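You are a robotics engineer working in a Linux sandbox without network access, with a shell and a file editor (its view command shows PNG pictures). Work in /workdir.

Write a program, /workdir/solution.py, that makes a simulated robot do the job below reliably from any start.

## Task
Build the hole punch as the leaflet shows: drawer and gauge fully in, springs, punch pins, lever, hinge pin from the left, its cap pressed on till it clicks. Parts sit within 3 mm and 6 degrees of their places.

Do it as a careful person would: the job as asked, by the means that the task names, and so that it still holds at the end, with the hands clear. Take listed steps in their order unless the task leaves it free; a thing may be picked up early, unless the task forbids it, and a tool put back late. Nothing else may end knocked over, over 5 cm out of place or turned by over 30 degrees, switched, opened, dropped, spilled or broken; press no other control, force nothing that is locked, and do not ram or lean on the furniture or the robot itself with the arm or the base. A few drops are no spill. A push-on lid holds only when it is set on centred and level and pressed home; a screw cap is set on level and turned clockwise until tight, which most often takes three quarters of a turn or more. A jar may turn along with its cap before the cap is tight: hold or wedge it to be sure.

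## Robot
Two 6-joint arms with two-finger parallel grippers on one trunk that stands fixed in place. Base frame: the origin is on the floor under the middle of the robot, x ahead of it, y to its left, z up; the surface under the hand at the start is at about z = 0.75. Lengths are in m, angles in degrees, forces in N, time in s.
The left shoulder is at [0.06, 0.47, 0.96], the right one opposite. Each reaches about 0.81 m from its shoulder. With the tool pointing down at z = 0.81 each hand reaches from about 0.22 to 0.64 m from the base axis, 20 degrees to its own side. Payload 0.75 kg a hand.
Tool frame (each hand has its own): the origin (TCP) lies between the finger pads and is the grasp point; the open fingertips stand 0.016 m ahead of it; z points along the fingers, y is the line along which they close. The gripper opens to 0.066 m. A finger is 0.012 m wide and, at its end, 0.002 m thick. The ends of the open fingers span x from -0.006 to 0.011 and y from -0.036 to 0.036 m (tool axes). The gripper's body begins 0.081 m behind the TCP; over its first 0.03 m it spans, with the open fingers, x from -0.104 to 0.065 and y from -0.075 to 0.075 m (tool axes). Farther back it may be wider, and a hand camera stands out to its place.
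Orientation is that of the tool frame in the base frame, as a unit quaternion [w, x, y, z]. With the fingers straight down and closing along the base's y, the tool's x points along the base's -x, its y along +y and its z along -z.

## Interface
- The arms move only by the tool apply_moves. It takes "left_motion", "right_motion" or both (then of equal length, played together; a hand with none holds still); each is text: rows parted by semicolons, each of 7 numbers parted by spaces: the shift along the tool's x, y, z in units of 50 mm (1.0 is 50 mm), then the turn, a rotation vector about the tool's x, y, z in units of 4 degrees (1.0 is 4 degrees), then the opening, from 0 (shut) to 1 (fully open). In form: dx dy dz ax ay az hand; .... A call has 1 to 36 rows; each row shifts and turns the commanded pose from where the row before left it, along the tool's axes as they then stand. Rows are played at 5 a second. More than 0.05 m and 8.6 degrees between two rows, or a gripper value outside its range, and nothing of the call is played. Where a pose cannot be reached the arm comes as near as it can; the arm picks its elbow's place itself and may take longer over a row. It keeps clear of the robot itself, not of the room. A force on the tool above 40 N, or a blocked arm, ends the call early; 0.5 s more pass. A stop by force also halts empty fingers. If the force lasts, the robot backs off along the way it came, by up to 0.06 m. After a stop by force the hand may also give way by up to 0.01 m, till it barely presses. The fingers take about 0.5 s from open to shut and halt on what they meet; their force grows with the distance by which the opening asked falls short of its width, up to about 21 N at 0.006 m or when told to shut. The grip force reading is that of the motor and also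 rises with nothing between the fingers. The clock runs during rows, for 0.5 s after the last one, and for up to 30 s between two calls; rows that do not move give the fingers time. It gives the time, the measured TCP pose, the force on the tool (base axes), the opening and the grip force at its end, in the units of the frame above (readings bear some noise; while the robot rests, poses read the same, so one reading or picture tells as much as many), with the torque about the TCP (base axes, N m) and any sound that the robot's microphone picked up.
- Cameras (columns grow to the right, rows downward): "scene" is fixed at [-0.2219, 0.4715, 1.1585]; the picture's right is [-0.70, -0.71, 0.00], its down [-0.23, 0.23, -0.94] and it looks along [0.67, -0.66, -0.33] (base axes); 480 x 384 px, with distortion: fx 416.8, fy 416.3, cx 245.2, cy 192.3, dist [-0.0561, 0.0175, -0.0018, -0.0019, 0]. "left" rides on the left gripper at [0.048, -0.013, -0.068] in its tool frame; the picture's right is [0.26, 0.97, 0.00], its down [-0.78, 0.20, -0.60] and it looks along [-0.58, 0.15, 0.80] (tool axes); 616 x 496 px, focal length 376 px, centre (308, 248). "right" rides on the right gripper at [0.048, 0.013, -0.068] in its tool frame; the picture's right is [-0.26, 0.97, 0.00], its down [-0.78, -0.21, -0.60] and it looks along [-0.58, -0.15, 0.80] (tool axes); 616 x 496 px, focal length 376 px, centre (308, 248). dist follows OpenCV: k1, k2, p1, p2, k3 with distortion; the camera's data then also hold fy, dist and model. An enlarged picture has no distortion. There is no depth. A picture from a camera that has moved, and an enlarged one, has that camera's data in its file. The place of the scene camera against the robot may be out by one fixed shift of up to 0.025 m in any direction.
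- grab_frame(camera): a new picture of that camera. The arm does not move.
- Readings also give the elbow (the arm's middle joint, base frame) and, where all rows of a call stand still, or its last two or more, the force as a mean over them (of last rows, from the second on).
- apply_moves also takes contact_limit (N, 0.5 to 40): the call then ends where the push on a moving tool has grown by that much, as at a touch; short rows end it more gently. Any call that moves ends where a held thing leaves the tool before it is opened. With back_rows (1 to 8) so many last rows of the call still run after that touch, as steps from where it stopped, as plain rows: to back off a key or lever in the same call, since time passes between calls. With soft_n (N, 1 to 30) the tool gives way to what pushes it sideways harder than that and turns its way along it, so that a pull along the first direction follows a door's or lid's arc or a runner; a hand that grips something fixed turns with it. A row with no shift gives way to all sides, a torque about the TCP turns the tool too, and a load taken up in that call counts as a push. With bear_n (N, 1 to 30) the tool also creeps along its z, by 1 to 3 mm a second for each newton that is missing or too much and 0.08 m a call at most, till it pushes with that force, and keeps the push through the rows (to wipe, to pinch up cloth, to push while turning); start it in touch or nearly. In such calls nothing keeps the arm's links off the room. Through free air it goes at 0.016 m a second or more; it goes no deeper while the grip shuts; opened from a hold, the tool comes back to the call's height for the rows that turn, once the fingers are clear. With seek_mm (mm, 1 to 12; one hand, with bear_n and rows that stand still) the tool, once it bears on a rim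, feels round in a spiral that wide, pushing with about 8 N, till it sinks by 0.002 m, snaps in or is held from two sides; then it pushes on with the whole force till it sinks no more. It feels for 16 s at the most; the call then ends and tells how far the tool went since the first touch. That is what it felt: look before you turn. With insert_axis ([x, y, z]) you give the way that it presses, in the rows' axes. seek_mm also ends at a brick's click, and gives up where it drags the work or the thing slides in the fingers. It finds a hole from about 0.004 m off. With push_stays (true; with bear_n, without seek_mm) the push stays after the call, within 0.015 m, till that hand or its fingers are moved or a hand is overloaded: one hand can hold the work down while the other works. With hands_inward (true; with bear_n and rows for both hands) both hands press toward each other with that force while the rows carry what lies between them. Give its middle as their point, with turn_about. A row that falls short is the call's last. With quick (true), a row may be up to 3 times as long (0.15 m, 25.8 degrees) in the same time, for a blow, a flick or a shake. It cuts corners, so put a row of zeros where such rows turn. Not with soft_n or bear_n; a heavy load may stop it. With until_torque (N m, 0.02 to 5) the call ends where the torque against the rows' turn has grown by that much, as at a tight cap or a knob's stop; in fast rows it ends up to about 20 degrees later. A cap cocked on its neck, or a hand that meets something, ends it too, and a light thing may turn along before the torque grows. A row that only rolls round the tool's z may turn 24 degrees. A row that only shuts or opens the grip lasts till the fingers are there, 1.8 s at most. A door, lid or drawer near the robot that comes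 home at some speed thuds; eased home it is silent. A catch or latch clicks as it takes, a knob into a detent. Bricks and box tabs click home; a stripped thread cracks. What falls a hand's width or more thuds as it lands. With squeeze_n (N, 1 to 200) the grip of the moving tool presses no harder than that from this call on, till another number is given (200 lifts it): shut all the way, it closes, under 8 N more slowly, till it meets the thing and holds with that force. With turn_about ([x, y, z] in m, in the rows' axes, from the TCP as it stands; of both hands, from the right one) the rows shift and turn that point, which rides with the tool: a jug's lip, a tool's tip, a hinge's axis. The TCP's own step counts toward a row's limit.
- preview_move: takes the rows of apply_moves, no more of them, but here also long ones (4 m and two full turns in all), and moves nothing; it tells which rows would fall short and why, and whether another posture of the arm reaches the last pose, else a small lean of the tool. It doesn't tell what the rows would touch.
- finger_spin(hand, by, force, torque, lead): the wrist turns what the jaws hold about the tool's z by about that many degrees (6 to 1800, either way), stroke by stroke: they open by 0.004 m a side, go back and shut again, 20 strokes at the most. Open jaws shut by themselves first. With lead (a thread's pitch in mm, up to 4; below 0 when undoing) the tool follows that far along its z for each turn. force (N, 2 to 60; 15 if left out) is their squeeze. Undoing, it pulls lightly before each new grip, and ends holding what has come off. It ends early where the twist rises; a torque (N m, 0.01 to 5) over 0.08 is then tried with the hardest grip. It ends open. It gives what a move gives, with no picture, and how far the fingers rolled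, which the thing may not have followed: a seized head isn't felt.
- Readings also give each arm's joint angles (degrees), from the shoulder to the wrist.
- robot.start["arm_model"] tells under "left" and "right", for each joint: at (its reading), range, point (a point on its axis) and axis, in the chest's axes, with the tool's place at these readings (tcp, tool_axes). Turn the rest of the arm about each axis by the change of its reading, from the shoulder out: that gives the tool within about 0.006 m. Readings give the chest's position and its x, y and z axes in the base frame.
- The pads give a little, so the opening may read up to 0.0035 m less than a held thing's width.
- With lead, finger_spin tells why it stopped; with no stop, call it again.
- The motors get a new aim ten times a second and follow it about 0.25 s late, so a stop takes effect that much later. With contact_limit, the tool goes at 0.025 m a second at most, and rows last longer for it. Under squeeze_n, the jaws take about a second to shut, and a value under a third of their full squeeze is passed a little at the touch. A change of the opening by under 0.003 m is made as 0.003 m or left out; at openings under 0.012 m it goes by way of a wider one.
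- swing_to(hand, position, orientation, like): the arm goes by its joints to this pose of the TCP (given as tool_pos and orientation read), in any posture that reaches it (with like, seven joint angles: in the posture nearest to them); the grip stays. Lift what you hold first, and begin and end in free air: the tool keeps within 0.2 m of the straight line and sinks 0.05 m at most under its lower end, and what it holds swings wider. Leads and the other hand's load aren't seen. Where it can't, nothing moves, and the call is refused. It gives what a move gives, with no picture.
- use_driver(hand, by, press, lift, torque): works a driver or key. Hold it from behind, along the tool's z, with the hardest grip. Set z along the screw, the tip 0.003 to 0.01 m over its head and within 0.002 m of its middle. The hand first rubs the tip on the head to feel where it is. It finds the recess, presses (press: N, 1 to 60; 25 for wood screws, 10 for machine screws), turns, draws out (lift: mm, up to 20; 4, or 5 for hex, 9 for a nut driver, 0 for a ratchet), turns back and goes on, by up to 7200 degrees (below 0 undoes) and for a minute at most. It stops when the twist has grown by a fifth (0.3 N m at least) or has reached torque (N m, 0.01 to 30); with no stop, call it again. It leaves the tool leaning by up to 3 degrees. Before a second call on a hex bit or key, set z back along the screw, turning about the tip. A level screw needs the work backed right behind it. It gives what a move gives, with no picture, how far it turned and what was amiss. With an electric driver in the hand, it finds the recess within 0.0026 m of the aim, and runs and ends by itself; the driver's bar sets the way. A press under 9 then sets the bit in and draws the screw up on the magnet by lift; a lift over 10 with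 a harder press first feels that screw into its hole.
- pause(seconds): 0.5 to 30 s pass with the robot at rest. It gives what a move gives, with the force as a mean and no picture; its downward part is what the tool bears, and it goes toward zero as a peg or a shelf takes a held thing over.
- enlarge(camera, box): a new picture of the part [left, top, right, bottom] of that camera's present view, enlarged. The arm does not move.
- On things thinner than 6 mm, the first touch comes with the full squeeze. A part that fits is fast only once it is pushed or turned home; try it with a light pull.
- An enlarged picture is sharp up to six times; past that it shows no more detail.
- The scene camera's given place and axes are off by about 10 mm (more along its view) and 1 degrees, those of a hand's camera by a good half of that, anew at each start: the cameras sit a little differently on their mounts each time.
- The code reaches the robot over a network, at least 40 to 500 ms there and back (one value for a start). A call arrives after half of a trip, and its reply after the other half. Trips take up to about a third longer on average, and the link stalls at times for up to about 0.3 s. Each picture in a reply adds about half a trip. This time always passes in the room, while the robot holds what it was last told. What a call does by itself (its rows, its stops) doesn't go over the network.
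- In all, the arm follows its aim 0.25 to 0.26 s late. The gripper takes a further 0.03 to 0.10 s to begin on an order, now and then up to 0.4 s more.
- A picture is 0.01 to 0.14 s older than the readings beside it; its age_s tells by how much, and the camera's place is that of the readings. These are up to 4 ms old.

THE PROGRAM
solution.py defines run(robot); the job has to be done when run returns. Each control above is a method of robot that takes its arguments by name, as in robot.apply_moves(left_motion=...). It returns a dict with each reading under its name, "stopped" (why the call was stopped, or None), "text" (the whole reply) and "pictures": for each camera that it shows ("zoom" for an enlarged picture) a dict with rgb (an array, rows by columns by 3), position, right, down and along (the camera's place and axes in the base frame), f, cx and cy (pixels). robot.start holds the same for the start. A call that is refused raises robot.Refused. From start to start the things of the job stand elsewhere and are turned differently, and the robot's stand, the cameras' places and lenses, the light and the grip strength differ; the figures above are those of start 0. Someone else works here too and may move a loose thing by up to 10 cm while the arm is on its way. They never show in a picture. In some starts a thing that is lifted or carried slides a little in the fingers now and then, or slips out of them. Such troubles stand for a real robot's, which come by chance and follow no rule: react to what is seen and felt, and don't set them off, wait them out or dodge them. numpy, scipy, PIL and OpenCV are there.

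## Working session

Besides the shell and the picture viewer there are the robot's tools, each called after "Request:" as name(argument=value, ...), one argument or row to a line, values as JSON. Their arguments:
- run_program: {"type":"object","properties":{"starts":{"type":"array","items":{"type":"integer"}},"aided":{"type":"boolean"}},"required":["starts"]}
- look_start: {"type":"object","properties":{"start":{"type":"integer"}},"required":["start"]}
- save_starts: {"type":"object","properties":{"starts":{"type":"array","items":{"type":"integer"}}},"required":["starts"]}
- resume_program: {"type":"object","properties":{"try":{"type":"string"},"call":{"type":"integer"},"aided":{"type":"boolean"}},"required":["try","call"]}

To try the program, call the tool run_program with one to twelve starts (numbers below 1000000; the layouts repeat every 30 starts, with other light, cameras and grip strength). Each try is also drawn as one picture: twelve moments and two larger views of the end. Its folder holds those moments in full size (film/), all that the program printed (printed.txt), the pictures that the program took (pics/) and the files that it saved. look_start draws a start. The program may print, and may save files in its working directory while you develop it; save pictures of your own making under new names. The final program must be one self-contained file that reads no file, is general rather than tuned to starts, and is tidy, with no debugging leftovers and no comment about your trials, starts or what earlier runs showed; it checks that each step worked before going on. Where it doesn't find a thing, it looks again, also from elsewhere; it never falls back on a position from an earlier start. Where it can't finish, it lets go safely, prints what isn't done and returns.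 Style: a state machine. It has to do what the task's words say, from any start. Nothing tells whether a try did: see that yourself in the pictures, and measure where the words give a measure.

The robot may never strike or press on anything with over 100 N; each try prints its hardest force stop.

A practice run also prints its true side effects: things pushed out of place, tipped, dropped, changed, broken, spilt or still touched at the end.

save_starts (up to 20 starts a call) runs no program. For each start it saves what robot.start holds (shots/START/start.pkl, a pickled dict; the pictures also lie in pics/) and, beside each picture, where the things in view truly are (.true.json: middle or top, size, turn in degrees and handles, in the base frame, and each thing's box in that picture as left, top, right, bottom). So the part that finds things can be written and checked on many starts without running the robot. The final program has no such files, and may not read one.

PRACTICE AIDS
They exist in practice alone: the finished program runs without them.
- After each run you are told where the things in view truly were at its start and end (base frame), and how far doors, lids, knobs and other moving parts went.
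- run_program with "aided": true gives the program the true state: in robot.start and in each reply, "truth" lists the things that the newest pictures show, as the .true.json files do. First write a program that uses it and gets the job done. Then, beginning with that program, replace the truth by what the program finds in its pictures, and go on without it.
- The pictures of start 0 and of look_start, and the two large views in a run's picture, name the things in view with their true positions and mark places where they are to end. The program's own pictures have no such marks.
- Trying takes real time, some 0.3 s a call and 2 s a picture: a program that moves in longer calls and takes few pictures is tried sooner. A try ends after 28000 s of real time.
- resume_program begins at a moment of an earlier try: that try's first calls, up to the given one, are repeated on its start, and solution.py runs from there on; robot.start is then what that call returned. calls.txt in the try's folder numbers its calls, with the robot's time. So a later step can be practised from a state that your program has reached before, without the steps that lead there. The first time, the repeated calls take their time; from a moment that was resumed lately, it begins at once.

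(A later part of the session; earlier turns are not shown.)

```bash
cd /workdir && cat src/i_routes.py src/j_finder.py
```

```text
# ---------------------------------------------------------------- ways through the room

DOWN = np.diag([-1.0, 1.0, -1.0])


class Trouble(Exception):
    """A step did not go as planned."""


def facing(yaw, lean):
    """The tool's axes when it points down, leaning by some degrees, with its camera looking toward the yaw."""
    return turn(Z * yaw * DEG) @ turn(Y * -lean * DEG) @ DOWN


class Router:
    """Finds viewpoints and free ways, and goes along them."""

    def __init__(self, scene):
        self.scene, self.belief, self.mover = scene, scene.belief, scene.mover

    def load(self, hand):
        name = self.scene.held_by(hand)
        return name and (self.scene.shapes[name], self.belief.local[name])

    def above(self, hand, tool, height):
        """The pose so much higher, drawn in toward the shoulder where the arm would be stretched out."""
        inward = unit((self.belief.world(f"{hand} shoulder") - tool)[:3, 3] * (X + Y))
        tops = np.array([moved(tool, height * (Z + inward * share)) for share in np.linspace(0, 1, 11)])
        bends = self.belief.joints_for(hand, tops)[:, 2]
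        return tops[np.argmax(np.minimum(bends, min(45 * DEG, self.belief.joints_for(hand, tool)[2] - DEG)))]

    def way_to(self, hand, goal, margin, gap=None):
        """The lowest way that goes up, across and down and keeps the margin; None if there is none."""
        start, load = self.belief.world(hand), self.load(hand)
        floor = max(start[2, 3], goal[2, 3])
        for rise in (0, 0.02, 0.045, 0.075, 0.11, 0.15):
            level = max(floor, min(start[2, 3], goal[2, 3]) + rise)
            tops = [self.above(hand, end, level - end[2, 3]) if rise else end for end in (start, goal)]
            first, last = (self.belief.joints_for(hand, top) for top in tops)
            across = np.linspace(first, last, int(np.abs(last - first).max() / (2.5 * DEG)) + 2)
            path = np.vstack([self.mover.line_to(hand, tops[0]), across, self.mover.line_to(hand, goal, tops[1])])
            if joint_margin(path[1:]).min() > min(0, joint_margin(path[0])) and self._free(hand, path, across, margin, gap, load):
                return path
        return None

    def _free(self, hand, path, across, margin, gap, load):
        def room(joints):
            return self.scene.clearance(hand, self.belief.tool_at(hand, joints), gap, load, within=margin + MM)

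        ends = min(room(path[0]), room(path[-1]), margin) - MM
        arm_ends = min(self.scene.arm_clearance(hand, path[0]), max(self.scene.arm_clearance(hand, path[-1]), 0.015), 0.035) - 3 * MM
        return (all(room(joints) > margin for joints in across[1:-1]) and all(room(joints) > ends for joints in path[::2])
                and all(self.scene.arm_clearance(hand, joints) > arm_ends for joints in path[::2]))

    def travel(self, hand, goal, opening=None):
        """Takes the tool to a pose in free air; the other arm makes way if it has to."""
        gap = max(self.scene.arms[hand].gap, opening or 0)
        crowded = bool(self.scene.arm_clearance(hand, self.belief.joints_for(hand, goal)) < 0.015)
        for margin, parked in ((0.015, [other(hand)] * crowded), (0.015, [other(hand)]), (0.006, []), (0.006, [hand])):
            for idle in parked:
                if not self.scene.held_by(idle):
                    self.park(idle)
            path = self.way_to(hand, goal, margin, gap)
            if path is not None:
                reason = self.mover.follow(hand, path, 0.5 if self.scene.held_by(hand) else 0.9, opening)
                if reason:
                    raise Trouble(f"the {hand} hand was stopped on its way: {reason}")
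                return
        raise Trouble(f"there is no free way for the {hand} hand")

    def lift(self, hand):
        """Raises a hand that is down among the things."""
        tool = self.belief.world(hand)
        if self.scene.clearance(hand, tool, load=self.load(hand)) < 0.025 or tool[2, 3] < 0.06:
            self.mover.glide(hand, self.above(hand, tool, 0.035), free=False)

    def park(self, hand):
        """Takes an arm to its own side, high over the table."""
        side = 1 if hand == "left" else -1
        goal = self.belief.world("stand") @ pose([0.32, side * 0.40, 1.02], facing(-side * 15, 0))
        if size_of(difference(self.belief.world(hand), goal))[0] > 30:
            ways = (self.way_to(hand, goal, margin) for margin in (0.015, 0.003))
            path = next((way for way in ways if way is not None), None)
            if path is None:
                path = self.belief.joints_for(hand, np.array([self.above(hand, self.belief.world(hand), 0.08), goal]))
            self.mover.follow(hand, path, 0.9)

    def viewpoints(self, hand, target, dislike, distances, spots=((0, -0.2),), leans=range(-30, 31, 10)):
        """Reachable tool poses whose camera sees the target, best first; dislike rates the lines of view in degrees."""
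        mount = self.belief.local[f"{hand} camera"]
        axes = np.array([facing(yaw, lean) for yaw in range(-180, 180, 15) for lean in leans])
        tools, costs = [], []
        for (rank, distance), (place, spot) in itertools.product(enumerate(distances), enumerate(spots)):
            ray = mount[:3, :3] @ unit([*spot, 1])
            tool = np.tile(np.eye(4), (len(axes), 1, 1))
            tool[:, :3, :3], tool[:, :3, 3] = axes, target - axes @ (mount[:3, 3] + ray * distance)
            tools.append(tool)
            costs.append(dislike(axes @ ray) + 4 * rank + place)
        tools, costs = np.concatenate(tools), np.concatenate(costs)
        joints = self.belief.joints_for(hand, tools)
        costs += np.abs(joints - self.scene.arms[hand].joints).sum(1) / DEG / 25 + np.abs(joints[:, 3]) / DEG / 10
        order = np.argsort(costs)
        order = order[joint_margin(joints[order]) > 8]
        return tools[order], joints[order], costs[order]

    def view_from_above(self, hand, target, sight=-Z, distances=(0.26, 0.3, 0.34)):
        """Takes a camera over a point; False if it cannot get there."""
        tools, angles, _ = self.viewpoints(hand, target, lambda rays: angle_between(rays, sight), distances)
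        for tool, joints in zip(tools[:60], angles):
            if tool[2, 3] > 0.125 and self.scene.clearance(hand, tool, FULL_GAP) > 0.025:
                if self.scene.arm_clearance(hand, joints) < 0.045:
                    self.park(other(hand))
                self.travel(hand, tool, FULL_GAP)
                return True
        return False

    def posts(self, hand, points, way, partner_poses, but, beside):
        """Tool poses, best first, whose camera sees the points across a way, and from another side than a given line of view."""
        scene, partner, arm = self.scene, other(hand), self.scene.arms[hand]
        target, mount = points.mean(0), self.belief.local[f"{hand} camera"]
        partner_joints = [self.belief.joints_for(partner, tool) for tool in partner_poses]
        screens = scene.things(but) + scene.furniture() + [(scene.hand_shape(partner), partner_poses[0])]

        def dislike(rays):
            along = np.maximum(0, np.abs(angle_between(rays, way) - 90) - 25)
            if beside is None:
                return along / 2
            return along / 4 + np.maximum(0, np.abs(angle_between(np.cross(rays, way), np.cross(beside, way)) - 90) - 40) / 2

        def hidden(tool):
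            eye = (tool @ mount)[:3, 3]
            return np.any([shape.hides(apply(inverse(place), eye), apply(inverse(place), points)) for shape, place in screens], 0)

        spots = ((0, -0.2), (0, -0.38), (-0.35, -0.35), (0.35, -0.35))
        tools, angles, costs = self.viewpoints(hand, target, dislike, (0.19, 0.23, 0.27, 0.32), spots, range(-20, 51, 10))
        if arm.opening == FULL_GAP and not self.load(hand):
            here = self.belief.world(hand)
            sight = target - (here @ mount)[:3, 3]
            tools, angles = np.concatenate([[here], tools]), np.vstack([arm.joints, angles])
            costs = np.r_[dislike(sight) + (np.linalg.norm(sight) - 0.19) * 100, costs]
        shown = scene.shows(hand, tools @ mount, points)
        costs = costs + 60 * (1 - shown.mean(1))
        queue = [(costs[k], k, False) for k in np.flatnonzero((shown.mean(1) > 0.5) & (tools[:, 2, 3] > 0.06))]
        heapq.heapify(queue)
        while queue:
            cost, k, rated = heapq.heappop(queue)
            if not rated:
                covered = hidden(tools[k])
                if (shown[k] * ~covered).mean() > 0.25:
                    heapq.heappush(queue, (cost + 80 * covered.mean(), k, True))
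            elif scene.clearance(hand, tools[k], FULL_GAP) > 0.02:
                if all(scene.arm_clearance(hand, angles[k], joints) > 0.04 for joints in partner_joints):
                    yield tools[k]

    def watch(self, hand, points, way, partner_poses, but=(), beside=None):
        """Takes a camera to the best post that it can get to. Gives whether there is one."""
        for tool in itertools.islice(self.posts(hand, points, way, partner_poses, but, beside), 60):
            if np.array_equal(tool, self.belief.world(hand)):
                return True
            path = self.way_to(hand, tool, 0.015, FULL_GAP)
            if path is not None:
                return not self.mover.follow(hand, path, 0.9, FULL_GAP)
        return False
# ---------------------------------------------------------------- finding the parts

LEFT_SIDE, RIGHT_SIDE = ((-0.17, 0.15), (0.05, 0.42)), ((-0.17, 0.15), (-0.42, -0.02))
EVERYWHERE = ((-0.19, 0.17), (-0.43, 0.43))
HOLDERS = {LEVER: [at(98.7, 274.7, 19)], HINGE_PIN: [at(59.5, -209.6, 12.3, -90)], CAP: [at(115, -270, 12, 90)],
           PIN: [at(112, -125, 34.5), at(112, -175, 34.5)], SPRING: [at(105, 125), at(105, 175)]}


def around(point, reach):
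    return tuple((c - reach, c + reach) for c in point[:2])


class Ground:
    """A map of the heights of the known things, on which a part can come to rest."""
    CELL, REACH = 0.002, 0.7

    def __init__(self, things, kind):
        self.kind, self.points = kind, kind.shape.feelers[::len(kind.shape.feelers) // 150 + 1]
        self.heights = np.full((round(2 * self.REACH / self.CELL),) * 2, TABLE.corners[:, 2].max())
        pieces = [apply(place, corners) for shape, place in things for corners in shape.pieces]
        for corners in sorted(pieces, key=lambda corners: corners[:, 2].max()):
            cv2.fillConvexPoly(self.heights, cv2.convexHull(self.cells(corners)), corners[:, 2].max())

    def cells(self, points):
        return np.round((points[:, :2] + self.REACH) / self.CELL).astype(np.int32)

    def settle(self, place):
        """How the part sinks and tips when it is let down there; None on the bare board, or if it would topple."""
        centre, points = apply(place, self.kind.centre), apply(place, self.points)
        column, row = self.cells(points).T
        heights = self.heights[row, column]
        if np.abs(heights).max() < 1.5 * MM:
            return None
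        planes = ConvexHull(np.vstack([np.c_[(points - centre)[:, :2], heights - points[:, 2]], -Z])).equations
        planes = planes[planes[:, 2] > 0.01]
        lifts = -planes[:, 3] / planes[:, 2]
        normal, lift = planes[lifts.argmin(), :3], lifts.min()
        if normal[2] < 0.75 or (normal[2] > 0.999 and abs(lift) < 1.5 * MM):
            return None
        return moved(turned_about(place, centre, turn_onto(Z, normal)), Z * lift)


def leaning(kind):
    """A pin can tip against something."""
    return [turned_about(kind.rests[0], np.zeros(3), turn(Y * tip * DEG)) for tip in (20, 35, 50, 65) if kind is PIN]


def over_board(kind, place):
    """Which corners of a part are over the board."""
    corners = apply(place, kind.shape.corners)[:, :2]
    return ((corners > BOARD.corners.min(0)[:2]) & (corners < BOARD.corners.max(0)[:2])).all(1)


def lies_level(kind, place):
    """Whether a part stands square and wholly on the board."""
    return over_board(kind, place).all() and abs(place[2, :3]).max() > 0.999 and place[2, 3] < 0.04


class Finder:
    """Surveys the board from above and searches the pictures for parts."""

    def __init__(self, scene, router):
        self.scene, self.belief, self.router = scene, scene.belief, router

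    def calibrate(self, hand):
        """Finds the fingers and the board with one hand's camera, from other places if need be."""
        side = 1 if hand == "left" else -1
        fingers = board = False
        for x, y, distance in ((0, 0, 0.33), (0, 0.07, 0.36), (-0.04, -0.05, 0.36), (0.05, 0.03, 0.3)):
            if self.router.view_from_above(hand, np.array([x, side * y, 0]), (0.2, -side * 0.35, -1), (distance, distance + 0.04)):
                fingers = fingers or self.scene.find_fingers(hand)
                board = fingers and self.scene.find_board(hand)
            if board:
                return
        raise Trouble(f"the {hand} camera does not find the board")

    def survey(self, region, most=6, views=(), enough=0.06):
        """Takes pictures from above until each spot of the region has been seen about twice."""
        views = list(views)
        cells = np.array(list(itertools.product(*(np.arange(low, high, 0.02) for low, high in region), [0.03])))
        spots = np.array(list(itertools.product(*(np.arange(low - 0.06, high + 0.06, 0.05) for low, high in region), [0.175, 0.21])))
        axes = [facing(yaw, lean) for yaw in range(-180, 180, 30) for lean in (-25, -10, 5)]
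        tools = np.array([pose(spot, rotation) for spot in spots[np.abs(spots[:, 1]) < 0.36] for rotation in axes])
        options = {}
        near = [hand for hand, there in zip(HANDS, (region[1][1] > 0.04, region[1][0] < -0.04)) if there]
        for hand in [hand for hand in self.scene.free_hands() if hand in near] or self.scene.free_hands():
            mine = tools[joint_margin(self.belief.joints_for(hand, tools)) > 10]
            options[hand] = mine, self.scene.shows(hand, mine @ self.belief.local[f"{hand} camera"], cells)
        for _ in range(most):
            need = 0.2 ** sum((self.scene.shows(view.hand, view.camera[None], cells)[0] for view in views), np.zeros(len(cells)))
            if need.mean() < enough:
                break
            choices = []
            for hand, (mine, shown) in options.items():
                effort = np.abs(self.belief.joints_for(hand, mine) - self.scene.arms[hand].joints).sum(1)
                eyes = (mine @ self.belief.local[f"{hand} camera"])[:, :3, 3]
                novelty = np.min([np.linalg.norm(eyes - view.camera[:3, 3], axis=1) for view in views] + [np.full(len(eyes), 0.1)], 0)
                worth = shown @ need * (1 - 0.03 * effort) * (0.03 + novelty)
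                choices += [(worth[k], hand, mine[k]) for k in np.argsort(-worth)[:40]]
            for _, hand, tool in sorted(choices, key=lambda choice: -choice[0]):
                if self.scene.clearance(hand, tool, FULL_GAP) > 0.025:
                    self.router.travel(hand, tool, FULL_GAP)
                    views.append(self.scene.look(hand))
                    break
        return views

    def _starts(self, kind, evidences, region):
        """Rough poses for a part, in rounds: in its holder, the usual way up on the board, any way up on anything."""
        def sought(rests, settle=None):
            upright = [kind.axis is not None and abs(rest[2, :3] @ kind.axis) > 0.99 for rest in rests]
            rests = [place for rest, stands in zip(rests, upright)
                     for place in turned_round([rest], [0] if stands else range(0, 360, 4 if kind.long else 12))]
            starts = search(evidences, kind.shape, rests, region, (3 if kind.long else 1.5) * MM, settle)
            return starts + [start @ kind.end_for_end for start in starts[:3] if kind.end_for_end is not None]

        yield HOLDERS.get(kind, []), 1.5
        slack = 3 if kind.long else 1.5
        yield sought(kind.rests[:1]), slack
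        if kind.grips:
            yield sought(kind.rests[1:] + leaning(kind)) + sought(kind.rests, Ground(self.scene.things(), kind).settle), slack

    def _candidates(self, kind, views, region):
        known = self.scene.things()
        for view in views:
            self.scene.screen(view, [])
        rough, exact = ([Evidence(view, known, slack) for view in views] for slack in (3 if kind.long else 2, 1))
        for starts, step in self._starts(kind, rough, region):
            found = []
            for start in starts:
                doubt = lying_doubt(start, step, 4, *((0.7, 1.5) if lies_level(kind, start) else (3, 6)))
                fit = fit_shape([(view, kind.shape) for view in views], start, doubt)
                centre = apply(fit.pose, kind.centre)
                free = all(shape.distance(apply(inverse(place), [centre]))[0] > 1.5 * MM for shape, place in known[1:])
                fit.score = sum(evidence.backing(kind.shape, fit.pose) for evidence in exact)
                fit.score *= 1 if over_board(kind, fit.pose).any() else 0.5
                found += [fit] * int(free and fit.support > 0.5)
            yield found

    def find(self, name, kind, views, region, least):
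        """Searches the views for one more part of a kind and enters it under that name."""
        def merit(fit):
            return fit.score - 0.15 * sum(np.linalg.norm(fit.pose[:3, 3] - spot) < 0.006 for spot in self.scene.lost_at[name])

        best = None
        for found in self._candidates(kind, views, region):
            best = max(found + [best] * (best is not None), key=merit, default=None)
            if best is not None and merit(best) > 0.55:
                break
        self.merit = best and merit(best)#DBG
        if best is None or merit(best) < least:
            return False
        place = kind.levelled(best.pose)
        self.scene.enter(name, kind.shape, place, lying_doubt(place, 2, 2, *((0.4, 0.8) if lies_level(kind, place) else (1.5, 3))))
        return True

    def find_again(self, name, kind):
        """Looks for a thing round where it was, then over the whole board."""
        near, views = [(around(spot, 0.13), 3) for spot in self.scene.lost_at[name][-1:]], []
        for region, most in near + [(LEFT_SIDE, 4), (RIGHT_SIDE, 4), (EVERYWHERE, 4)]:
            least = 0.25 if region is EVERYWHERE else 0.5
            region = tuple((max(a[0], b[0]), min(a[1], b[1])) for a, b in zip(region, EVERYWHERE))
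            views = self.survey(region, most, views)
            if self.find(name, kind, views, region, least):
                return
        raise Trouble(f"the {name} is nowhere to be seen")

    def confirm_base(self):
        """Looks whether the base still stands where it is thought to, and searches for it if not."""
        scene, place = self.scene, self.belief.world("base")
        self.belief.loosen("base", lying_doubt(place, 2, 1.5, 0.01, 0.01))
        for hand in scene.free_hands():
            if self.router.view_from_above(hand, place[:3, 3], distances=(0.3, 0.34, 0.38)):
                fits = scene.look(hand).fits
                self.router.park(hand)
                if fits["base"].support > 0.55:
                    return
        self._find_base(around(place[:3, 3], 0.13))

    def _find_base(self, region):
        """Searches for the base together with the parts that are on it."""
        scene, views = self.scene, self.survey(region, 3)
        members = {name: shape for name, shape in scene.shapes.items() if name and "base" in (name, self.belief.parent[name])}
        whole = Shape()
        for name, shape in members.items():
            whole.add(shape, inverse(self.belief.world("base")) @ self.belief.world(name))
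            del scene.shapes[name]
        kind = Kind(whole.finish(1.0), (0, 0, 15), [], [])
        kind.rests = [np.eye(4)]
        found = self.find("base", kind, views, region, 0.3)
        scene.shapes.update(members)
        if not found:
            raise Trouble("the base is nowhere to be seen")
```

```bash
cd /workdir && cat src/k_plans.py; sed -n 1,215p src/l_handling.py
```

```text
# ---------------------------------------------------------------- choosing hand and grip

HOVER, STAND_OFF = 0.04, 0.012


class Plan:
    """Which hand takes a part, how it holds it, and how the part is spun about its axis at each end."""

    def __init__(self, hand, grip, lean, cost):
        self.hand, self.grip, self.lean, self.cost = hand, grip, lean, cost
        self.hold = grip.tool(lean)
        self.pick_spin = self.place_spin = self.opening = self.release = None


class Planner:
    """Weighs grips for reach and room, at the pick and at the goal."""

    def __init__(self, scene):
        self.scene, self.belief = scene, scene.belief

    def _options(self, plan, name, kind, poses, gaps, picking):
        """The cheapest spin, with the widest opening, at which the hand fits at all the part's poses."""
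        spins = kind.spins()
        tools = np.array([[place @ spin @ plan.hold for place in poses] for spin in spins])
        joints = self.belief.joints_for(plan.hand, tools)
        margin = joint_margin(joints).min(1)
        stretch = np.maximum(0, 60 - joints[..., 2].min(1) / DEG)
        costs = 60 / np.maximum(margin, 1) + np.abs(joints[..., 3]).max(1) / DEG / 30 + stretch ** 2 / 25
        slant = np.abs(tools[:, 0, 2, 1])
        usable = (margin > 4) & (tools[:, 0, 2, 2] < (-0.48 if plan.grip.width else -0.1)) & (slant < (0.4 if picking else 0.05))
        best = None
        for k in sorted(np.flatnonzero(usable), key=lambda k: costs[k] + 30 * slant[k]):
            if best is not None and costs[k] > best[0]:
                break
            for rank, gap in enumerate(gaps):
                room = min(self.scene.clearance(plan.hand, moved(tool, Z * 2.8 * MM * picking), gap, but=[name], within=0.008)
                           for tool in tools[k])
                if room > 0.3 * MM:
                    cost = costs[k] + 30 * slant[k] + 3 * rank + (0.008 - room) / MM + 25 * (room < 1.5 * MM)
                    best = (cost, spins[k], gap) if best is None or cost < best[0] else best
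                    break
        return best

    def plans(self, name, kind, source, goals, fitting):
        """All plans that take a part from a pose through the goal poses, the best first."""
        found = []
        for hand, grip in itertools.product(HANDS, kind.grips):
            for rank, lean in enumerate(grip.leans if grip.for_fitting or not fitting else ()):
                plan = Plan(hand, grip, lean, grip.cost + 2.5 * rank)
                pick = self._options(plan, name, kind, [source, moved(source, Z * HOVER)], grip.width + np.array([0.016, 0.009]), True)
                place = pick and self._options(plan, name, kind, goals, grip.width + np.array([0.008, 0.005]), not fitting)
                if place:
                    plan.cost += pick[0] + place[0]
                    (plan.pick_spin, plan.opening), (plan.place_spin, plan.release) = pick[1:], place[1:]
                    found.append(plan)
        return sorted(found, key=lambda plan: plan.cost)

    def to_seat(self, name, source):
        seat, base = SEATS[name], self.belief.world("base")
        goals = [base @ seat.short(distance) for distance in (seat.let_go, seat.mouths[0] + STAND_OFF)]
        return self.plans(name, seat.kind, source, goals, True)

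    def to_push(self, name, hands):
        """The best plan for shut fingertips that follow a part into its seat."""
        seat, found = SEATS[name], []
        start = seat.misfit(self.belief.local[name], seat.push.point)[0] + STAND_OFF
        way = [self.belief.world("base") @ seat.short(distance) for distance in np.linspace(0, start, 5)]
        for hand, (rank, lean) in itertools.product(hands, enumerate(seat.push.leans)):
            plan = Plan(hand, seat.push, lean, 4 * rank)
            place = self._options(plan, name, seat.kind, way, [0.0], False)
            if place:
                plan.cost, plan.place_spin = plan.cost + place[0], place[1]
                found.append(plan)
        return min(found, key=lambda plan: plan.cost, default=None)

    def free_spots(self, name):
        """Poses in which a part can lie on the board, well away from other things."""
        kind, things = SEATS[name].kind, self.scene.things([None, name])
        for yaw, x, y in itertools.product(range(0, 360, 30), (-0.1, -0.07, -0.03, 0.02), np.arange(-0.24, 0.25, 0.03)):
            spot = pose([x, y, 0], turn(Z * yaw * DEG)) @ kind.rests[0]
            corners = apply(spot, kind.shape.corners)
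            on_board = corners[:, 0].min() > -0.115 and np.abs(corners[:, 1]).max() < 0.34
            on_mat = ((np.abs(corners[:, 0]) < 0.08) & (np.abs(corners[:, 1]) < 0.09)).any()
            if on_board and not on_mat and BOARD.gap_to(kind.shape, moved(spot, Z * 0.004), 0.004) > 0.002:
                room = min(shape.gap_to(kind.shape, inverse(place) @ spot) for shape, place in things)
                if room > 0.015:
                    yield spot, room

    def stopover(self, name):
        """A free spot on the board from which the part can be taken to its seat, and the plan to get it there."""
        kind, source, choices = SEATS[name].kind, self.belief.world(name), []
        if not self.plans(name, kind, source, [source], False):
            return None
        for spot, room in self.free_spots(name):
            ease = max(joint_margin(self.belief.joints_for(hand, spot @ kind.grips[0].tool(20))) for hand in HANDS)
            if ease > 6:
                choices.append((np.linalg.norm(spot[:2, 3] - self.belief.world("stand")[:2, 3]) - room - min(ease, 25) / 500, spot))
        found = []
        for count, (_, spot) in enumerate(sorted(choices, key=lambda choice: choice[0])):
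            if count > (60 if found else 400):
                break
            first = self.plans(name, kind, source, [spot, moved(spot, Z * HOVER)], False)
            second = first and self.to_seat(name, spot)
            if second:
                found.append((first[0].cost + second[0].cost, spot, first[0]))
        return min(found, key=lambda entry: entry[0])[1:] if found else None

    def resting_spot(self, name, plan):
        """A near spot where a held part can be laid down, and taken up again for its seat."""
        here, kind = self.belief.world(name), SEATS[name].kind
        spots = sorted((spot for spot, _ in self.free_spots(name)), key=lambda spot: size_of(difference(here, spot)) @ np.ones(2))
        for choosy, spot in itertools.product((True, False), spots):
            place = self._options(plan, name, kind, [spot, moved(spot, Z * HOVER)], plan.grip.width + np.array([0.008, 0.005]), True)
            if place and (not choosy or self.to_seat(name, spot)):
                _, plan.place_spin, plan.release = place
                return spot
        raise Trouble(f"there is no room to lay the {name} down")


# ---------------------------------------------------------------- taking parts and putting them down

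def checked(reason):
    if reason:
        raise Trouble(f"the robot stopped: {reason}")


class Handler:
    """Looks at single parts, takes them and lets them go."""

    def __init__(self, scene, router):
        self.scene, self.belief, self.mover, self.router = scene, scene.belief, scene.mover, router
        self.plans = {}

    def inspect(self, hand, name, wide=True):
        """Looks at a part, whole and enlarged. Gives the enlarged view."""
        if wide:
            self.scene.look(hand, [name])
        view = self.scene.look(hand, [name], self.scene.showing(name))
        view.clear = view.fits[name].taken and view.fits[name].support > 0.47
        return view

    def examine(self, name):
        """Measures a part on the base, from better viewpoints if need be. Gives whether it was seen."""
        belief, seat, points = self.belief, SEATS[name], self.scene.showing(name)
        way, middle = belief.world("base")[:3, :3] @ seat.way, points.mean(0)
        hands = sorted(self.scene.free_hands(), key=lambda hand: np.linalg.norm(belief.world(hand)[:3, 3] - middle))
        belief.loosen(name, spread(1.5, 3, pose(apply(inverse(belief.world(name)), middle))))
        views = [self.inspect(hand, name) for hand in hands if self.scene.faces(hand, points)]
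        for hand in hands:
            along, sights = way @ belief.world(name)[:3, :3], [middle - view.camera[:3, 3] for view in views if view.clear]
            if len(sights) >= (1 if seat.push else 2) and along @ belief.doubt(name, "base")[:3, :3] @ along < (0.45 * MM) ** 2:
                break
            if other(hand) in hands:
                self.router.park(other(hand))
            if self.router.watch(hand, points, way, [belief.world(other(hand))], [name], None if seat.push else next(iter(sights), None)):
                views.append(self.inspect(hand, name))
        return (seat.kind is SPRING and self._has_tipped(name, views)) or any(view.clear for view in views)

    def _has_tipped(self, name, views):
        """A spring can lie aslant on the rim of its cup, which one view alone may not show."""
        foot = self.belief.world("base") @ SEATS[name].short(0.003)
        tips = [turn(Z * yaw * DEG) @ turn(X * tip * DEG) for tip in (25, 50) for yaw in range(0, 360, 45)]
        doubt = spread(2, 10, pose(SPRING.centre))
        return self.scene.prefers(views, name, [foot @ pose(rotation=tip) for tip in tips], doubt)

    def _confirm(self, hand, name, wide):
        view = self.inspect(hand, name, wide)
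        if not view.clear:
            self.scene.forget(name)
            raise Trouble(f"the {name} is not where it was")
        return view

    def pick(self, name, plan):
        hand, belief, arm, kind = plan.hand, self.belief, self.scene.arms[plan.hand], SEATS[name].kind

        def grasp(height=0.0):
            return moved(belief.world(name) @ plan.pick_spin @ plan.hold, Z * height)

        wide_open = min(FULL_GAP, plan.opening + 0.03)
        roomy = self.scene.clearance(hand, grasp(0.018), wide_open) > 0.004
        self.router.travel(hand, grasp(HOVER), wide_open if roomy else plan.opening)
        belief.loosen(name, lying_doubt(belief.world(name), 1, 1.5))
        view = self._confirm(hand, name, True)
        if kind.end_for_end is not None:
            turned = belief.world(name) @ kind.end_for_end
            if self.scene.prefers([view], name, [turned], lying_doubt(turned, 1.5, 2)):
                raise Trouble(f"the {name} lies the other way round")
        checked(self.mover.glide(hand, grasp(0.018)))
        self._confirm(hand, name, False)
        checked(self.mover.glide(hand, grasp(0.014), opening=plan.opening))
        checked(self.mover.glide(hand, grasp(), 0.15))
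        checked(self.mover.settle(hand, grasp(), 1.5))
        checked(self.mover.set_opening(hand, plan.grip.width - 0.003, 6))
        checked(self.mover.set_opening(hand, 0))
        if not -0.0045 < arm.gap - plan.grip.width < 0.003:
            self.mover.set_opening(hand, plan.opening, 3)
            self.scene.forget(name)
            raise Trouble(f"the fingers did not get the {name}")
        self._take_along(name, plan)
        checked(self.mover.glide(hand, moved(belief.world(hand), Z * 0.028), 0.15))
        self.inspect(hand, name, wide=False)
        if self.has_dropped(hand):
            raise Trouble(f"the {name} did not come along")

    def _take_along(self, name, plan):
        """The fingers have centred and squared the part; it now rides with the hand."""
        belief, unspin = self.belief, lever_of(inverse(plan.pick_spin))
        local = inverse(belief.world(plan.hand)) @ belief.world(name) @ plan.pick_spin
        point = apply(local, plan.grip.point)
        local = moved(turned_about(local, point, turn_onto(local[:3, :3] @ plan.grip.closing, Y)), -Y * point[1])
        doubt = unspin @ belief.doubt(name, plan.hand) @ unspin.T
        belief.put(name, plan.hand, local, doubt + spread([0.5, 0.3, 0.4], [1, 1.5, 1], inverse(local) @ pose(Grip.PINCH)))
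        self.plans[name] = plan

    def has_dropped(self, hand):
        name = self.scene.held_by(hand)
        return name is not None and self.scene.arms[hand].gap < max(self.plans[name].grip.width - 0.0045, 0.002)

    def let_go(self, name, parent):
        """Opens a little and lifts the hand clear."""
        plan = self.plans[name]
        self.belief.attach(name, parent)
        self.belief.loosen(name, spread(0.7, 1.5))
        self.mover.set_opening(plan.hand, plan.release, 5)
        self.mover.glide(plan.hand, moved(self.belief.world(plan.hand), Z * 0.03), 0.15)

    def put_down(self, name, spot):
        plan = self.plans[name]

        def tool(height):
            return moved(spot, Z * height) @ plan.place_spin @ inverse(self.belief.local[name])

        self.router.travel(plan.hand, tool(0.025))
        self.inspect(plan.hand, name)
        checked(self.mover.glide(plan.hand, tool(0.001), 0.15, free=False))
        self.let_go(name, None)
        self.belief.put(name, None, spot, lying_doubt(spot, 3, 4, 0.5, 1))


# ---------------------------------------------------------------- fitting, pushing and pressing

class Guide:
    """Moves a hand along the way into a part's seat; point is what has to be in line, in the part's frame."""

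    def __init__(self, handler, name, plan, point):
        self.handler, self.scene, self.belief, self.mover = handler, handler.scene, handler.belief, handler.mover
        self.name, self.seat, self.plan, self.hand, self.point = name, SEATS[name], plan, plan.hand, point
        self.arm = self.scene.arms[plan.hand]
        self.sideways = np.array([X, np.cross(self.seat.way, X)])

    def held(self):
        """The part's pose in the tool's frame."""
        return inverse(self.plan.place_spin @ self.plan.hold)

    def tool(self, short, offset=(0, 0)):
        """The tool's pose that has the part so far short of its seat."""
        return self.belief.world("base") @ moved(self.seat.short(short), np.dot(offset, self.sideways)) @ inverse(self.held())

    def error(self):
        """How far the tool has the part short of its seat, and how far to the side of its way."""
        part = inverse(self.belief.world("base")) @ self.belief.world(self.hand) @ self.held()
        away = apply(part, self.point) - apply(self.seat.pose, self.point)
        return -away @ self.seat.way, self.sideways @ away

    def may_have_nudged(self, shift_mm):
        self.belief.loosen("base", lying_doubt(self.belief.world("base"), shift_mm, 0.75 * shift_mm, 0.01, 0.01))

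    def slide_to(self, short, pace=0.1, free=False):
        checked(self.mover.glide(self.hand, self.tool(short), pace, free=free))
        self.may_have_nudged(0.7)

    def back_out(self, short):
        """Draws straight back to that distance, if the hand is on the way in."""
        along, aside = self.error()
        if along < short and np.linalg.norm(aside) < 0.03:
            way = self.belief.world("base")[:3, :3] @ self.seat.way
            self.mover.glide(self.hand, moved(self.belief.world(self.hand), way * (along - short)), 0.2, free=False)


class Fitting(Guide):
    """Leads a held part into its seat while the other hand's camera watches."""

    def __init__(self, handler, name):
        super().__init__(handler, name, handler.plans[name], SEATS[name].tip)
        self.start = self.seat.mouths[0] + STAND_OFF
        self.watcher, self.base, self.guided = None, None, False
        self.stray = np.zeros(2)

    def held(self):
        return self.belief.local[self.name] @ inverse(self.plan.place_spin)

    def threshold(self):
        """The point of the part that is at the first opening, or its tip as long as that is outside."""
        return self.point - self.seat.way @ self.seat.pose[:3, :3] * max(0, self.seat.mouths[0] - self.error()[0])

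    def focus(self, place, point, length=0.02):
        """Some points of the part round one point of it, were the part at that place."""
        points = self.scene.shapes[self.name].feelers
        points = points[np.abs((points - point) @ self.seat.pose[:3, :3].T @ self.seat.way) < length]
        points = points[np.abs(points - point)[:, 0] < 0.03]
        return apply(place, points[::len(points) // 30 + 1])

    def look(self, wide=False):
        """Measures part and base with the watching camera and the own one."""
        if self.handler.has_dropped(self.hand):
            raise Trouble(f"the {self.name} has left the fingers")
        scene, views, before = self.scene, [], self.belief.local[self.name]
        for hand in filter(None, (self.watcher, self.hand)):
            blind = hand == self.hand and self.seat.kind is HINGE_PIN
            if wide or blind:
                views.append(scene.look(hand, [self.name]))
            if not blind:
                views.append(scene.look(hand, [self.name], self.focus(self.belief.world(self.name), self.threshold()), 0.024))
        shift, angle = size_of(difference(before @ pose(self.point), self.belief.local[self.name] @ pose(self.point)))
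        if shift > 2.5 or angle > 6 or any(view.fits[self.name].count > 40 and not view.fits[self.name].taken for view in views):
            self.reconcile(views, self.belief.world(self.hand) @ before)
        for name in ("base", self.name):
            fits = [view.fits[name] for view in views if view.fits[name].count > 60]
            if fits and not any(fit.taken for fit in fits):
                raise Trouble(f"the {name} is not as it should be")
        if self.base is not None and size_of(difference(self.base, self.belief.world("base")))[0] > 7:
            raise Trouble(f"the {self.name} pushes the base along")
        self.note_guided()

    def reconcile(self, views, expected):
        """One camera can misjudge the part, above all its distance, so that the other misses it. Both together tell."""
        place = self.belief.world(self.name)
        sight = unit(place[:3, 3] - views[-1].camera[:3, 3])
        places = [expected] + [moved(place, sight * distance * MM) for distance in (-5, -2.5, 0, 2.5, 5)]
        self.scene.prefers(views, self.name, places, spread(1.5, 3, inverse(self.belief.local[self.name]) @ pose(Grip.PINCH)))

    def note_guided(self):
        """Where the part runs through its opening, it is in line."""
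        if not self.guided or self.error()[0] > self.seat.mouths[0] - 0.002:
```

```bash
cd /workdir && sed -n 216,430p src/l_handling.py; cat src/m_job.py
```

```text
            return
        point, place, base = self.threshold(), self.belief.world(self.name), self.belief.world("base")
        away = apply(inverse(base) @ place, point) - apply(self.seat.pose, point)
        if np.linalg.norm(self.sideways @ away) > 0.0035:
            raise Trouble(f"the {self.name} has missed its opening")
        errors = spread(0.4 + 50 * np.abs(self.seat.way), 50, pose(point, (inverse(place) @ base)[:3, :3]))
        self.belief.assume(self.name, "base", moved(place, -base[:3, :3] @ (self.sideways @ away @ self.sideways)), errors)

    def check_base(self, hand):
        fit = self.scene.look(hand).fits["base"]
        if fit.count > 60 and not fit.taken:
            raise Trouble("the base is not where it was")

    def approach(self):
        """Brings the part over the base, posts the watching camera and lowers the part before its seat."""
        router, watcher = self.handler.router, other(self.hand)
        height = max(0.02, 0.09 - apply(self.seat.short(self.start), self.point)[2])
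        router.travel(self.hand, router.above(self.hand, self.tool(self.start), height))
        self.check_base(self.hand)
        base, before = self.belief.world("base"), self.seat.mouths[0] + 0.004
        poses = [self.tool(short) for short in (before, self.start, self.seat.let_go)]
        points = np.vstack([self.focus(base @ moved(self.seat.short(before), 0.004 * side), self.point, 0.01)
                            for side in (*self.sideways, *-self.sideways)])[::3]
        sight = points.mean(0) - (poses[0] @ self.belief.local[f"{self.hand} camera"])[:3, 3]
        if router.watch(watcher, points, base[:3, :3] @ self.seat.way, poses, [self.name], sight):
            self.watcher = watcher
            self.check_base(watcher)
        router.travel(self.hand, self.tool(self.start))
        self.belief.loosen(self.name, spread([0.5, 0.1, 0.5], [0.2, 1.5, 0.2], inverse(self.belief.local[self.name]) @ pose(Grip.PINCH)))
        self.look(wide=True)
        self.base = self.belief.world("base")

    def line_up(self, short):
        for stage in np.arange(self.error()[0] - 0.018, short + 0.015, -0.025):
            self.slide_to(stage)
            self.look()
        for _ in range(3):
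            self.slide_to(short, free=short > self.seat.mouths[0])
            self.look()
            along, aside = self.error()
            if np.linalg.norm(aside) < 1.8 * MM and abs(along - short) < 2.5 * MM:
                return
        if np.linalg.norm(aside) > 6 * MM or abs(along - short) > 6 * MM:
            raise Trouble(f"the {self.name} does not come into line")

    def peck(self, back, goal, offset):
        """Draws back to one distance from the seat and goes straight on to another."""
        shorts = [*np.linspace(self.error()[0], back, 3)[1:], back, *np.linspace(back, goal, int(abs(back - goal) / 0.0016) + 2)[1:]]
        path = self.belief.joints_for(self.hand, np.array([self.tool(short, offset) for short in shorts]))
        checked(self.mover.play({self.hand: self.arm.sliding_aims(path)[0]}))

    def run_up(self, back, near, spot):
        """Friction makes a stroke stray. Strokes that end just before the opening show by how much."""
        for _ in range(4):
            self.peck(back, near, spot - self.stray)
            short, aside = self.error()
            self.stray += 0.6 * np.clip(aside - spot, -4 * MM, 4 * MM)
            if np.linalg.norm(aside - spot) < 0.8 * MM or short < near - 0.004:
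                return

    def go_on(self, goal):
        """Carries a stroke on, with the joints still leaning on their friction."""
        short, aside = self.error()
        shorts = [*np.linspace(short, goal, 5), goal, goal, goal]
        path = self.belief.joints_for(self.hand, np.array([self.tool(short, aside) for short in shorts]))
        checked(self.mover.play({self.hand: self.arm.aim + path[1:] - path[0]}))
        self.may_have_nudged(0.3)

    def pass_mouth(self, mouth):
        """Tries a hole, in a widening spiral, until the part is seen to have gone in."""
        back = min([mouth + 0.006] + [earlier - 0.003 for earlier in self.seat.mouths if earlier > mouth])
        goal = max(mouth - 0.0045, self.seat.let_go)
        inside = (mouth + goal) / 2
        for count in range(14):
            spot = 0.65 * MM * np.sqrt(count) * np.array([np.cos(2.4 * count), np.sin(2.4 * count)])
            if self.error()[0] > back + 0.003 or (count and not self.guided):
                self.line_up(back)
            if self.guided:
                self.peck(min(back, self.error()[0] + 0.003 * (count > 0)), goal, spot)
                self.may_have_nudged(0.3)
            else:
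                self.run_up(back, mouth + 0.002, spot)
                self.go_on(goal)
            if inside - 0.0005 < self.error()[0] < mouth - 0.001:
                self.go_on(self.error()[0] - 0.003)
            self.look()
            if self.error()[0] < inside:
                self.guided = self.seat.push is not None
                self.note_guided()
                return
        raise Trouble(f"the {self.name} does not go in")

    def feel_rim(self):
        """A touch beside a shallow opening tells how deep the part hangs in the fingers."""
        mouth, belief = self.seat.mouths[0], self.belief
        closing = self.sideways @ (inverse(belief.world("base")) @ belief.world(self.hand))[:3, 1]
        inward = -np.sign(closing @ self.sideways @ self.seat.pose[:3, 3]) or 1
        self.line_up(mouth + 0.008)
        self.run_up(mouth + 0.007, mouth + 0.003, 0.004 * inward * closing)
        self.go_on(mouth - 0.0035)
        self.look()
        short, aside = self.error()
        if np.linalg.norm(aside) > 0.0023:
            place = belief.world(self.name)
            sight = np.r_[unit(apply(inverse(place), belief.world(f"{self.hand} camera")[:3, 3]) - self.point), 0, 0, 0]
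            belief.loosen(self.name, np.outer(sight, sight) * (2 * MM) ** 2)
            belief.assume(self.name, "base", moved(place, self.seat.way * (short - mouth)), spread([50, 50, 0.25], 50))
        self.line_up(mouth + 0.005)

    def lead_in(self):
        """Takes the part through each opening on its way, and on to where it can be let go."""
        if self.seat.kind is SPRING:
            self.feel_rim()
        for mouth in self.seat.mouths:
            self.pass_mouth(mouth)
        for beyond in (0, 0.001, 0.002):
            if self.error()[0] > self.seat.let_go + 0.0012:
                self.slide_to(self.seat.let_go - beyond)
                self.look()
        if self.error()[0] > self.seat.let_go + 0.004:
            raise Trouble(f"the {self.name} sticks")

    def withdraw(self):
        if self.scene.held_by(self.hand) == self.name and not self.handler.has_dropped(self.hand):
            self.back_out(self.start)


class Pushing(Guide):
    """Pushes a part along its way with the shut fingertips."""

    def __init__(self, handler, name, plan):
        super().__init__(handler, name, plan, plan.grip.point)
        self.force, self.drift = 0.0, np.zeros(2)

    def come_behind(self):
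        start = self.seat.misfit(self.belief.local[self.name], self.point)[0] + STAND_OFF
        self.handler.router.travel(self.hand, self.tool(start), 0.0)
        self.look()
        checked(self.mover.settle(self.hand, self.tool(start - 0.006), 1.5, Grip.NAIL))

    def look(self):
        fit = self.scene.look(self.hand).fits["base"]
        if fit.count > 60 and not fit.taken:
            raise Trouble("the base is not where it was")

    def note_part(self):
        """The part has gone along with the fingertips."""
        spin = pose(rotation=self.seat.spin_of(self.belief.local[self.name]))
        place = self.seat.short(max(self.error()[0], 0)) @ spin
        self.belief.put(self.name, "base", place, spread(0.3 + 1.2 * np.abs(self.seat.way), 0.5, pose(rotation=place[:3, :3].T)))

    def push_home(self, beyond):
        """Pushes in stages, as long as the base stays put, and leans on at the end as if to go beyond."""
        self.come_behind()
        base = self.belief.world("base")
        for short in (*np.arange(self.error()[0] - 0.035, 0.008, -0.03), -beyond):
            self.slide_to(short, 0.15)
            self.note_part()
            self.look()
            if size_of(difference(base, self.belief.world("base")))[0] > 6:
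                break
        self.note_part()

    def aims_toward(self, force):
        """Aims that keep the fingertips in line and raise their push to so many newtons."""
        short, aside = self.error()
        self.drift = np.clip(self.drift + 0.6 * (aside - np.clip(aside, -MM, MM)), -6 * MM, 6 * MM) * (force > 0)
        tool = self.tool(short, -self.drift)
        joints = self.belief.joints_for(self.hand, tool)
        way = tool[:3, :3].T @ self.belief.world("base")[:3, :3] @ self.seat.way
        lead = (lever_of(pose(-Grip.NAIL)) @ joint_twists(joints))[:3].T @ way / STIFFNESS
        goal = self.arm.resting_aim(joints) + lead * force
        rows = 3 + int(abs(force - self.force) / 3)
        self.force = force
        return np.vstack([np.linspace(self.arm.aim, goal, rows + 1)[1:], goal, goal, goal, goal - lead * min(force, 1.5)])

    def feel_give(self):
        """Under load the hand is not where the motors have it; its camera tells where it is."""
        self.belief.loosen(self.hand, spread(1.2, 0.4))
        self.may_have_nudged(0.5)
        self.look()

    def withdraw(self):
        self.back_out(self.error()[0] + STAND_OFF)


def squeeze(mover, sides):
    """Lets two hands push toward each other, harder step by step, up to a click or the full force. False if one slid off."""
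    def push(force):
        checked(mover.play({side.hand: side.aims_toward(force) for side in sides}))

    try:
        for force in np.arange(2, 25, 2):
            push(force)
            for side in [] if mover.clicked else sides:
                side.feel_give()
            if mover.clicked or min(np.linalg.norm(side.arm.force) for side in sides) > 32:
                break
            if any(np.linalg.norm(side.error()[1]) > 0.005 for side in sides):
                return False
    finally:
        push(0)
    return True

# ---------------------------------------------------------------- the job

TWINS = {"left spring": "right spring", "left pin": "right pin"}
SURVEYS = {"right": (RIGHT_SIDE, ("hinge pin", "drawer", "cap", "right pin", "left pin")),
           "left": (LEFT_SIDE, ("lever", "gauge", "right spring", "left spring"))}
MOST_SETBACKS = 8


class Job:
    """The state machine. Each state is a method that does one step and gives the name of the next state.

    survey -> choose -> locate | relay | set_down -> choose
                     -> pick -> insert -> check -> push | press -> check -> choose ... -> finish
    Any trouble leads to recover, and too much of it to give_up.
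    """

    def __init__(self, robot):
        self.scene = Scene(robot)
        self.belief, self.mover = self.scene.belief, self.scene.mover
        self.router, self.planner = Router(self.scene), Planner(self.scene)
        self.finder, self.handler = Finder(self.scene, self.router), Handler(self.scene, self.router)
        self.state, self.name, self.plan = "survey", None, None
        self.done, self.guides = set(), []
        self.setbacks, self.pushes = collections.Counter(), collections.Counter()
        self.surveyed = self.reviewed = False

    def run(self):
        while self.state != "end":
            self.step()
        missing = [name for name in SEATS if name not in self.done]
        print("Not done: " + ", ".join(missing) if missing else "The hole punch is built.")

    def step(self):
        try:
            self.state = getattr(self, self.state)()
        except (Trouble, self.scene.robot.Refused, np.linalg.LinAlgError) as trouble:
            print(f"Trouble in {self.state}: {trouble}")
            self.state = {"give_up": "finish", "finish": "end"}.get(self.state, "recover")

    def load(self):
        return self.scene.held_by("left") or self.scene.held_by("right")

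    def survey(self):
        """Finds how the cameras sit, and where the board and the parts are."""
        for hand in HANDS:
            self.mover.anchor(hand)
        for hand in HANDS:
            self.router.park(hand)
        for hand, (region, names) in SURVEYS.items():
            self.finder.calibrate(hand)
            views = self.finder.survey(region)
            for name in names:
                if name not in self.scene.shapes and not self.finder.find(name, SEATS[name].kind, views, region, 0.5):
                    views = self.finder.survey(region, 2, views, 0)
                    self.finder.find(name, SEATS[name].kind, views, region, 0.3)
            self.router.park(hand)
        self.surveyed = True
        return "choose"

    def choose(self):
        """Takes up the first step of the leaflet that is not done, and decides how to go about it."""
        if len(self.done) == len(SEATS) and not self.reviewed:
            self.done, self.reviewed = self.done - {"drawer", "gauge"}, True
        self.name = name = next((name for name in SEATS if name not in self.done), None)
        if name is None:
            return "finish"
        if name in self.scene.shapes and self.belief.parent[name] == "base":
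            return "check"
        if self.load():
            return "insert" if self.load() == name else "set_down"
        if name not in self.scene.shapes:
            return "locate"
        twin = TWINS.get(name, "")
        if twin in self.scene.shapes and self.belief.parent[twin] is None and self.belief.world(twin)[1, 3] > self.belief.world(name)[1, 3]:
            self.scene.swap(name, twin)
        self.plan = next(iter(self.planner.to_seat(name, self.belief.world(name))), None)
        return "pick" if self.plan else "relay"

    def locate(self):
        self.finder.find_again(self.name, SEATS[self.name].kind)
        return "choose"

    def relay(self):
        """Lays the part down where, and how, a hand can take it to its seat."""
        found = self.planner.stopover(self.name)
        if found is None:
            self.scene.forget(self.name)
            raise Trouble(f"there is no way to take the {self.name}")
        spot, self.plan = found
        self.handler.pick(self.name, self.plan)
        self.handler.put_down(self.name, spot)
        return "choose"

    def set_down(self):
        name = self.load()
        self.handler.put_down(name, self.planner.resting_spot(name, self.handler.plans[name]))
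        return "choose"

    def pick(self):
        self.handler.pick(self.name, self.plan)
        return "insert"

    def insert(self):
        fitting = Fitting(self.handler, self.name)
        self.guides = [fitting]
        fitting.approach()
        if self.name == "cap":
            self.hang_cap(fitting)
        else:
            fitting.lead_in()
        self.handler.let_go(self.name, "base")
        return "check"

    def hang_cap(self, fitting):
        """Slips the cap on the hinge pin, which the other hand keeps from sliding out."""
        self.mover.clicked, self.pushes["cap"], fitting.watcher = False, 0, None
        backing = self.pushing("hinge pin", [other(fitting.hand)])
        backing.push_home(0.003)
        fitting.lead_in()
        backing.look()
        if backing.error()[0] > 0.003:
            backing.note_part()
            raise Trouble("the cap has pushed the hinge pin out")

    def pushing(self, name, hands=HANDS):
        plan = self.planner.to_push(name, hands)
        if plan is None:
            raise Trouble(f"there is no way to push the {name}")
        self.guides.append(Pushing(self.handler, name, plan))
        return self.guides[-1]

    def check(self):
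        """Looks at the part on the base and tells what is still to do with it."""
        name, seat = self.name, SEATS[self.name]
        self.guides = []
        if not self.handler.examine(name):
            self.belief.put(name, "base", seat.pose, spread(1, 2))
            if not self.handler.examine(name):
                self.scene.forget(name)
                raise Trouble(f"the {name} is not on the base")
        short, aside, tilt = seat.misfit(self.belief.local[name], seat.mark)
        in_line = aside < 0.01 and tilt < 20 if seat.push else aside < 0.003 and tilt < 6
        if in_line and -0.004 < short < seat.slack and (name != "cap" or self.cap_is_fast()):
            self.done.add(name)
            return "choose"
        if in_line and seat.push and short < seat.mouths[-1] - 0.002:
            return "set_down" if self.load() else "press" if name == "cap" else "push"
        self.belief.attach(name, None)
        raise Trouble(f"the {name} sits wrongly")

    def push(self):
        self.pushes[self.name] += 1
        if self.pushes[self.name] > 4:
            raise Trouble(f"the {self.name} does not go home")
        pushing = self.pushing(self.name)
        pushing.push_home(0.001 + 0.004 * self.pushes[self.name])
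        pushing.withdraw()
        return "check"

    def press(self):
        """Presses the cap on against the hinge pin's head."""
        sides = [self.pushing("hinge pin", ["left"]), self.pushing("cap", ["right"])]
        for side in sides:
            side.push_home(0.001)
        had_clicked, self.mover.clicked = self.mover.clicked, False
        self.pushes["cap"] += squeeze(self.mover, sides)
        self.mover.clicked = self.mover.clicked or had_clicked
        for side in reversed(sides):
            side.note_part()
            side.withdraw()
        if not self.cap_is_fast():
            raise Trouble("the cap has not clicked")
        return "check"

    def cap_is_fast(self):
        """A click can go unheard; three presses harder than any push fit needs stand in for it."""
        return self.mover.clicked or self.pushes["cap"] >= 3

    def clear_away(self):
        """Backs the hands out of the work, notes what they have dropped and parks the empty ones."""
        guides, self.guides = self.guides, []
        for guide in guides:
            guide.withdraw()
        for hand in HANDS:
            name = self.scene.held_by(hand)
            if self.handler.has_dropped(hand):
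                self.belief.attach(name, "base")
                short, aside, _ = SEATS[name].misfit(self.belief.local[name], SEATS[name].tip)
                if short > SEATS[name].mouths[0] + 0.02 or aside > 0.005:
                    self.scene.forget(name)
            self.router.lift(hand)
        for hand in self.scene.free_hands():
            self.router.park(hand)

    def recover(self):
        """Takes stock after trouble. Every other time the part is laid down and taken afresh."""
        self.setbacks[self.name] += 1
        if self.setbacks[self.name] > MOST_SETBACKS:
            return "give_up"
        if not self.surveyed:
            return "survey"
        if self.guides:
            self.done -= set(SEATS[self.name].rests_on)
        self.clear_away()
        self.finder.confirm_base()
        return "set_down" if self.load() and self.setbacks[self.name] % 2 == 0 else "choose"

    def give_up(self):
        self.clear_away()
        if self.load():
            self.set_down()
        return "finish"

    def finish(self):
        for hand in HANDS:
            if self.scene.held_by(hand):
                self.handler.let_go(self.scene.held_by(hand), None)
            self.router.lift(hand)
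            self.router.park(hand)
        return "end"


def run(robot):
    Job(robot).run()
```

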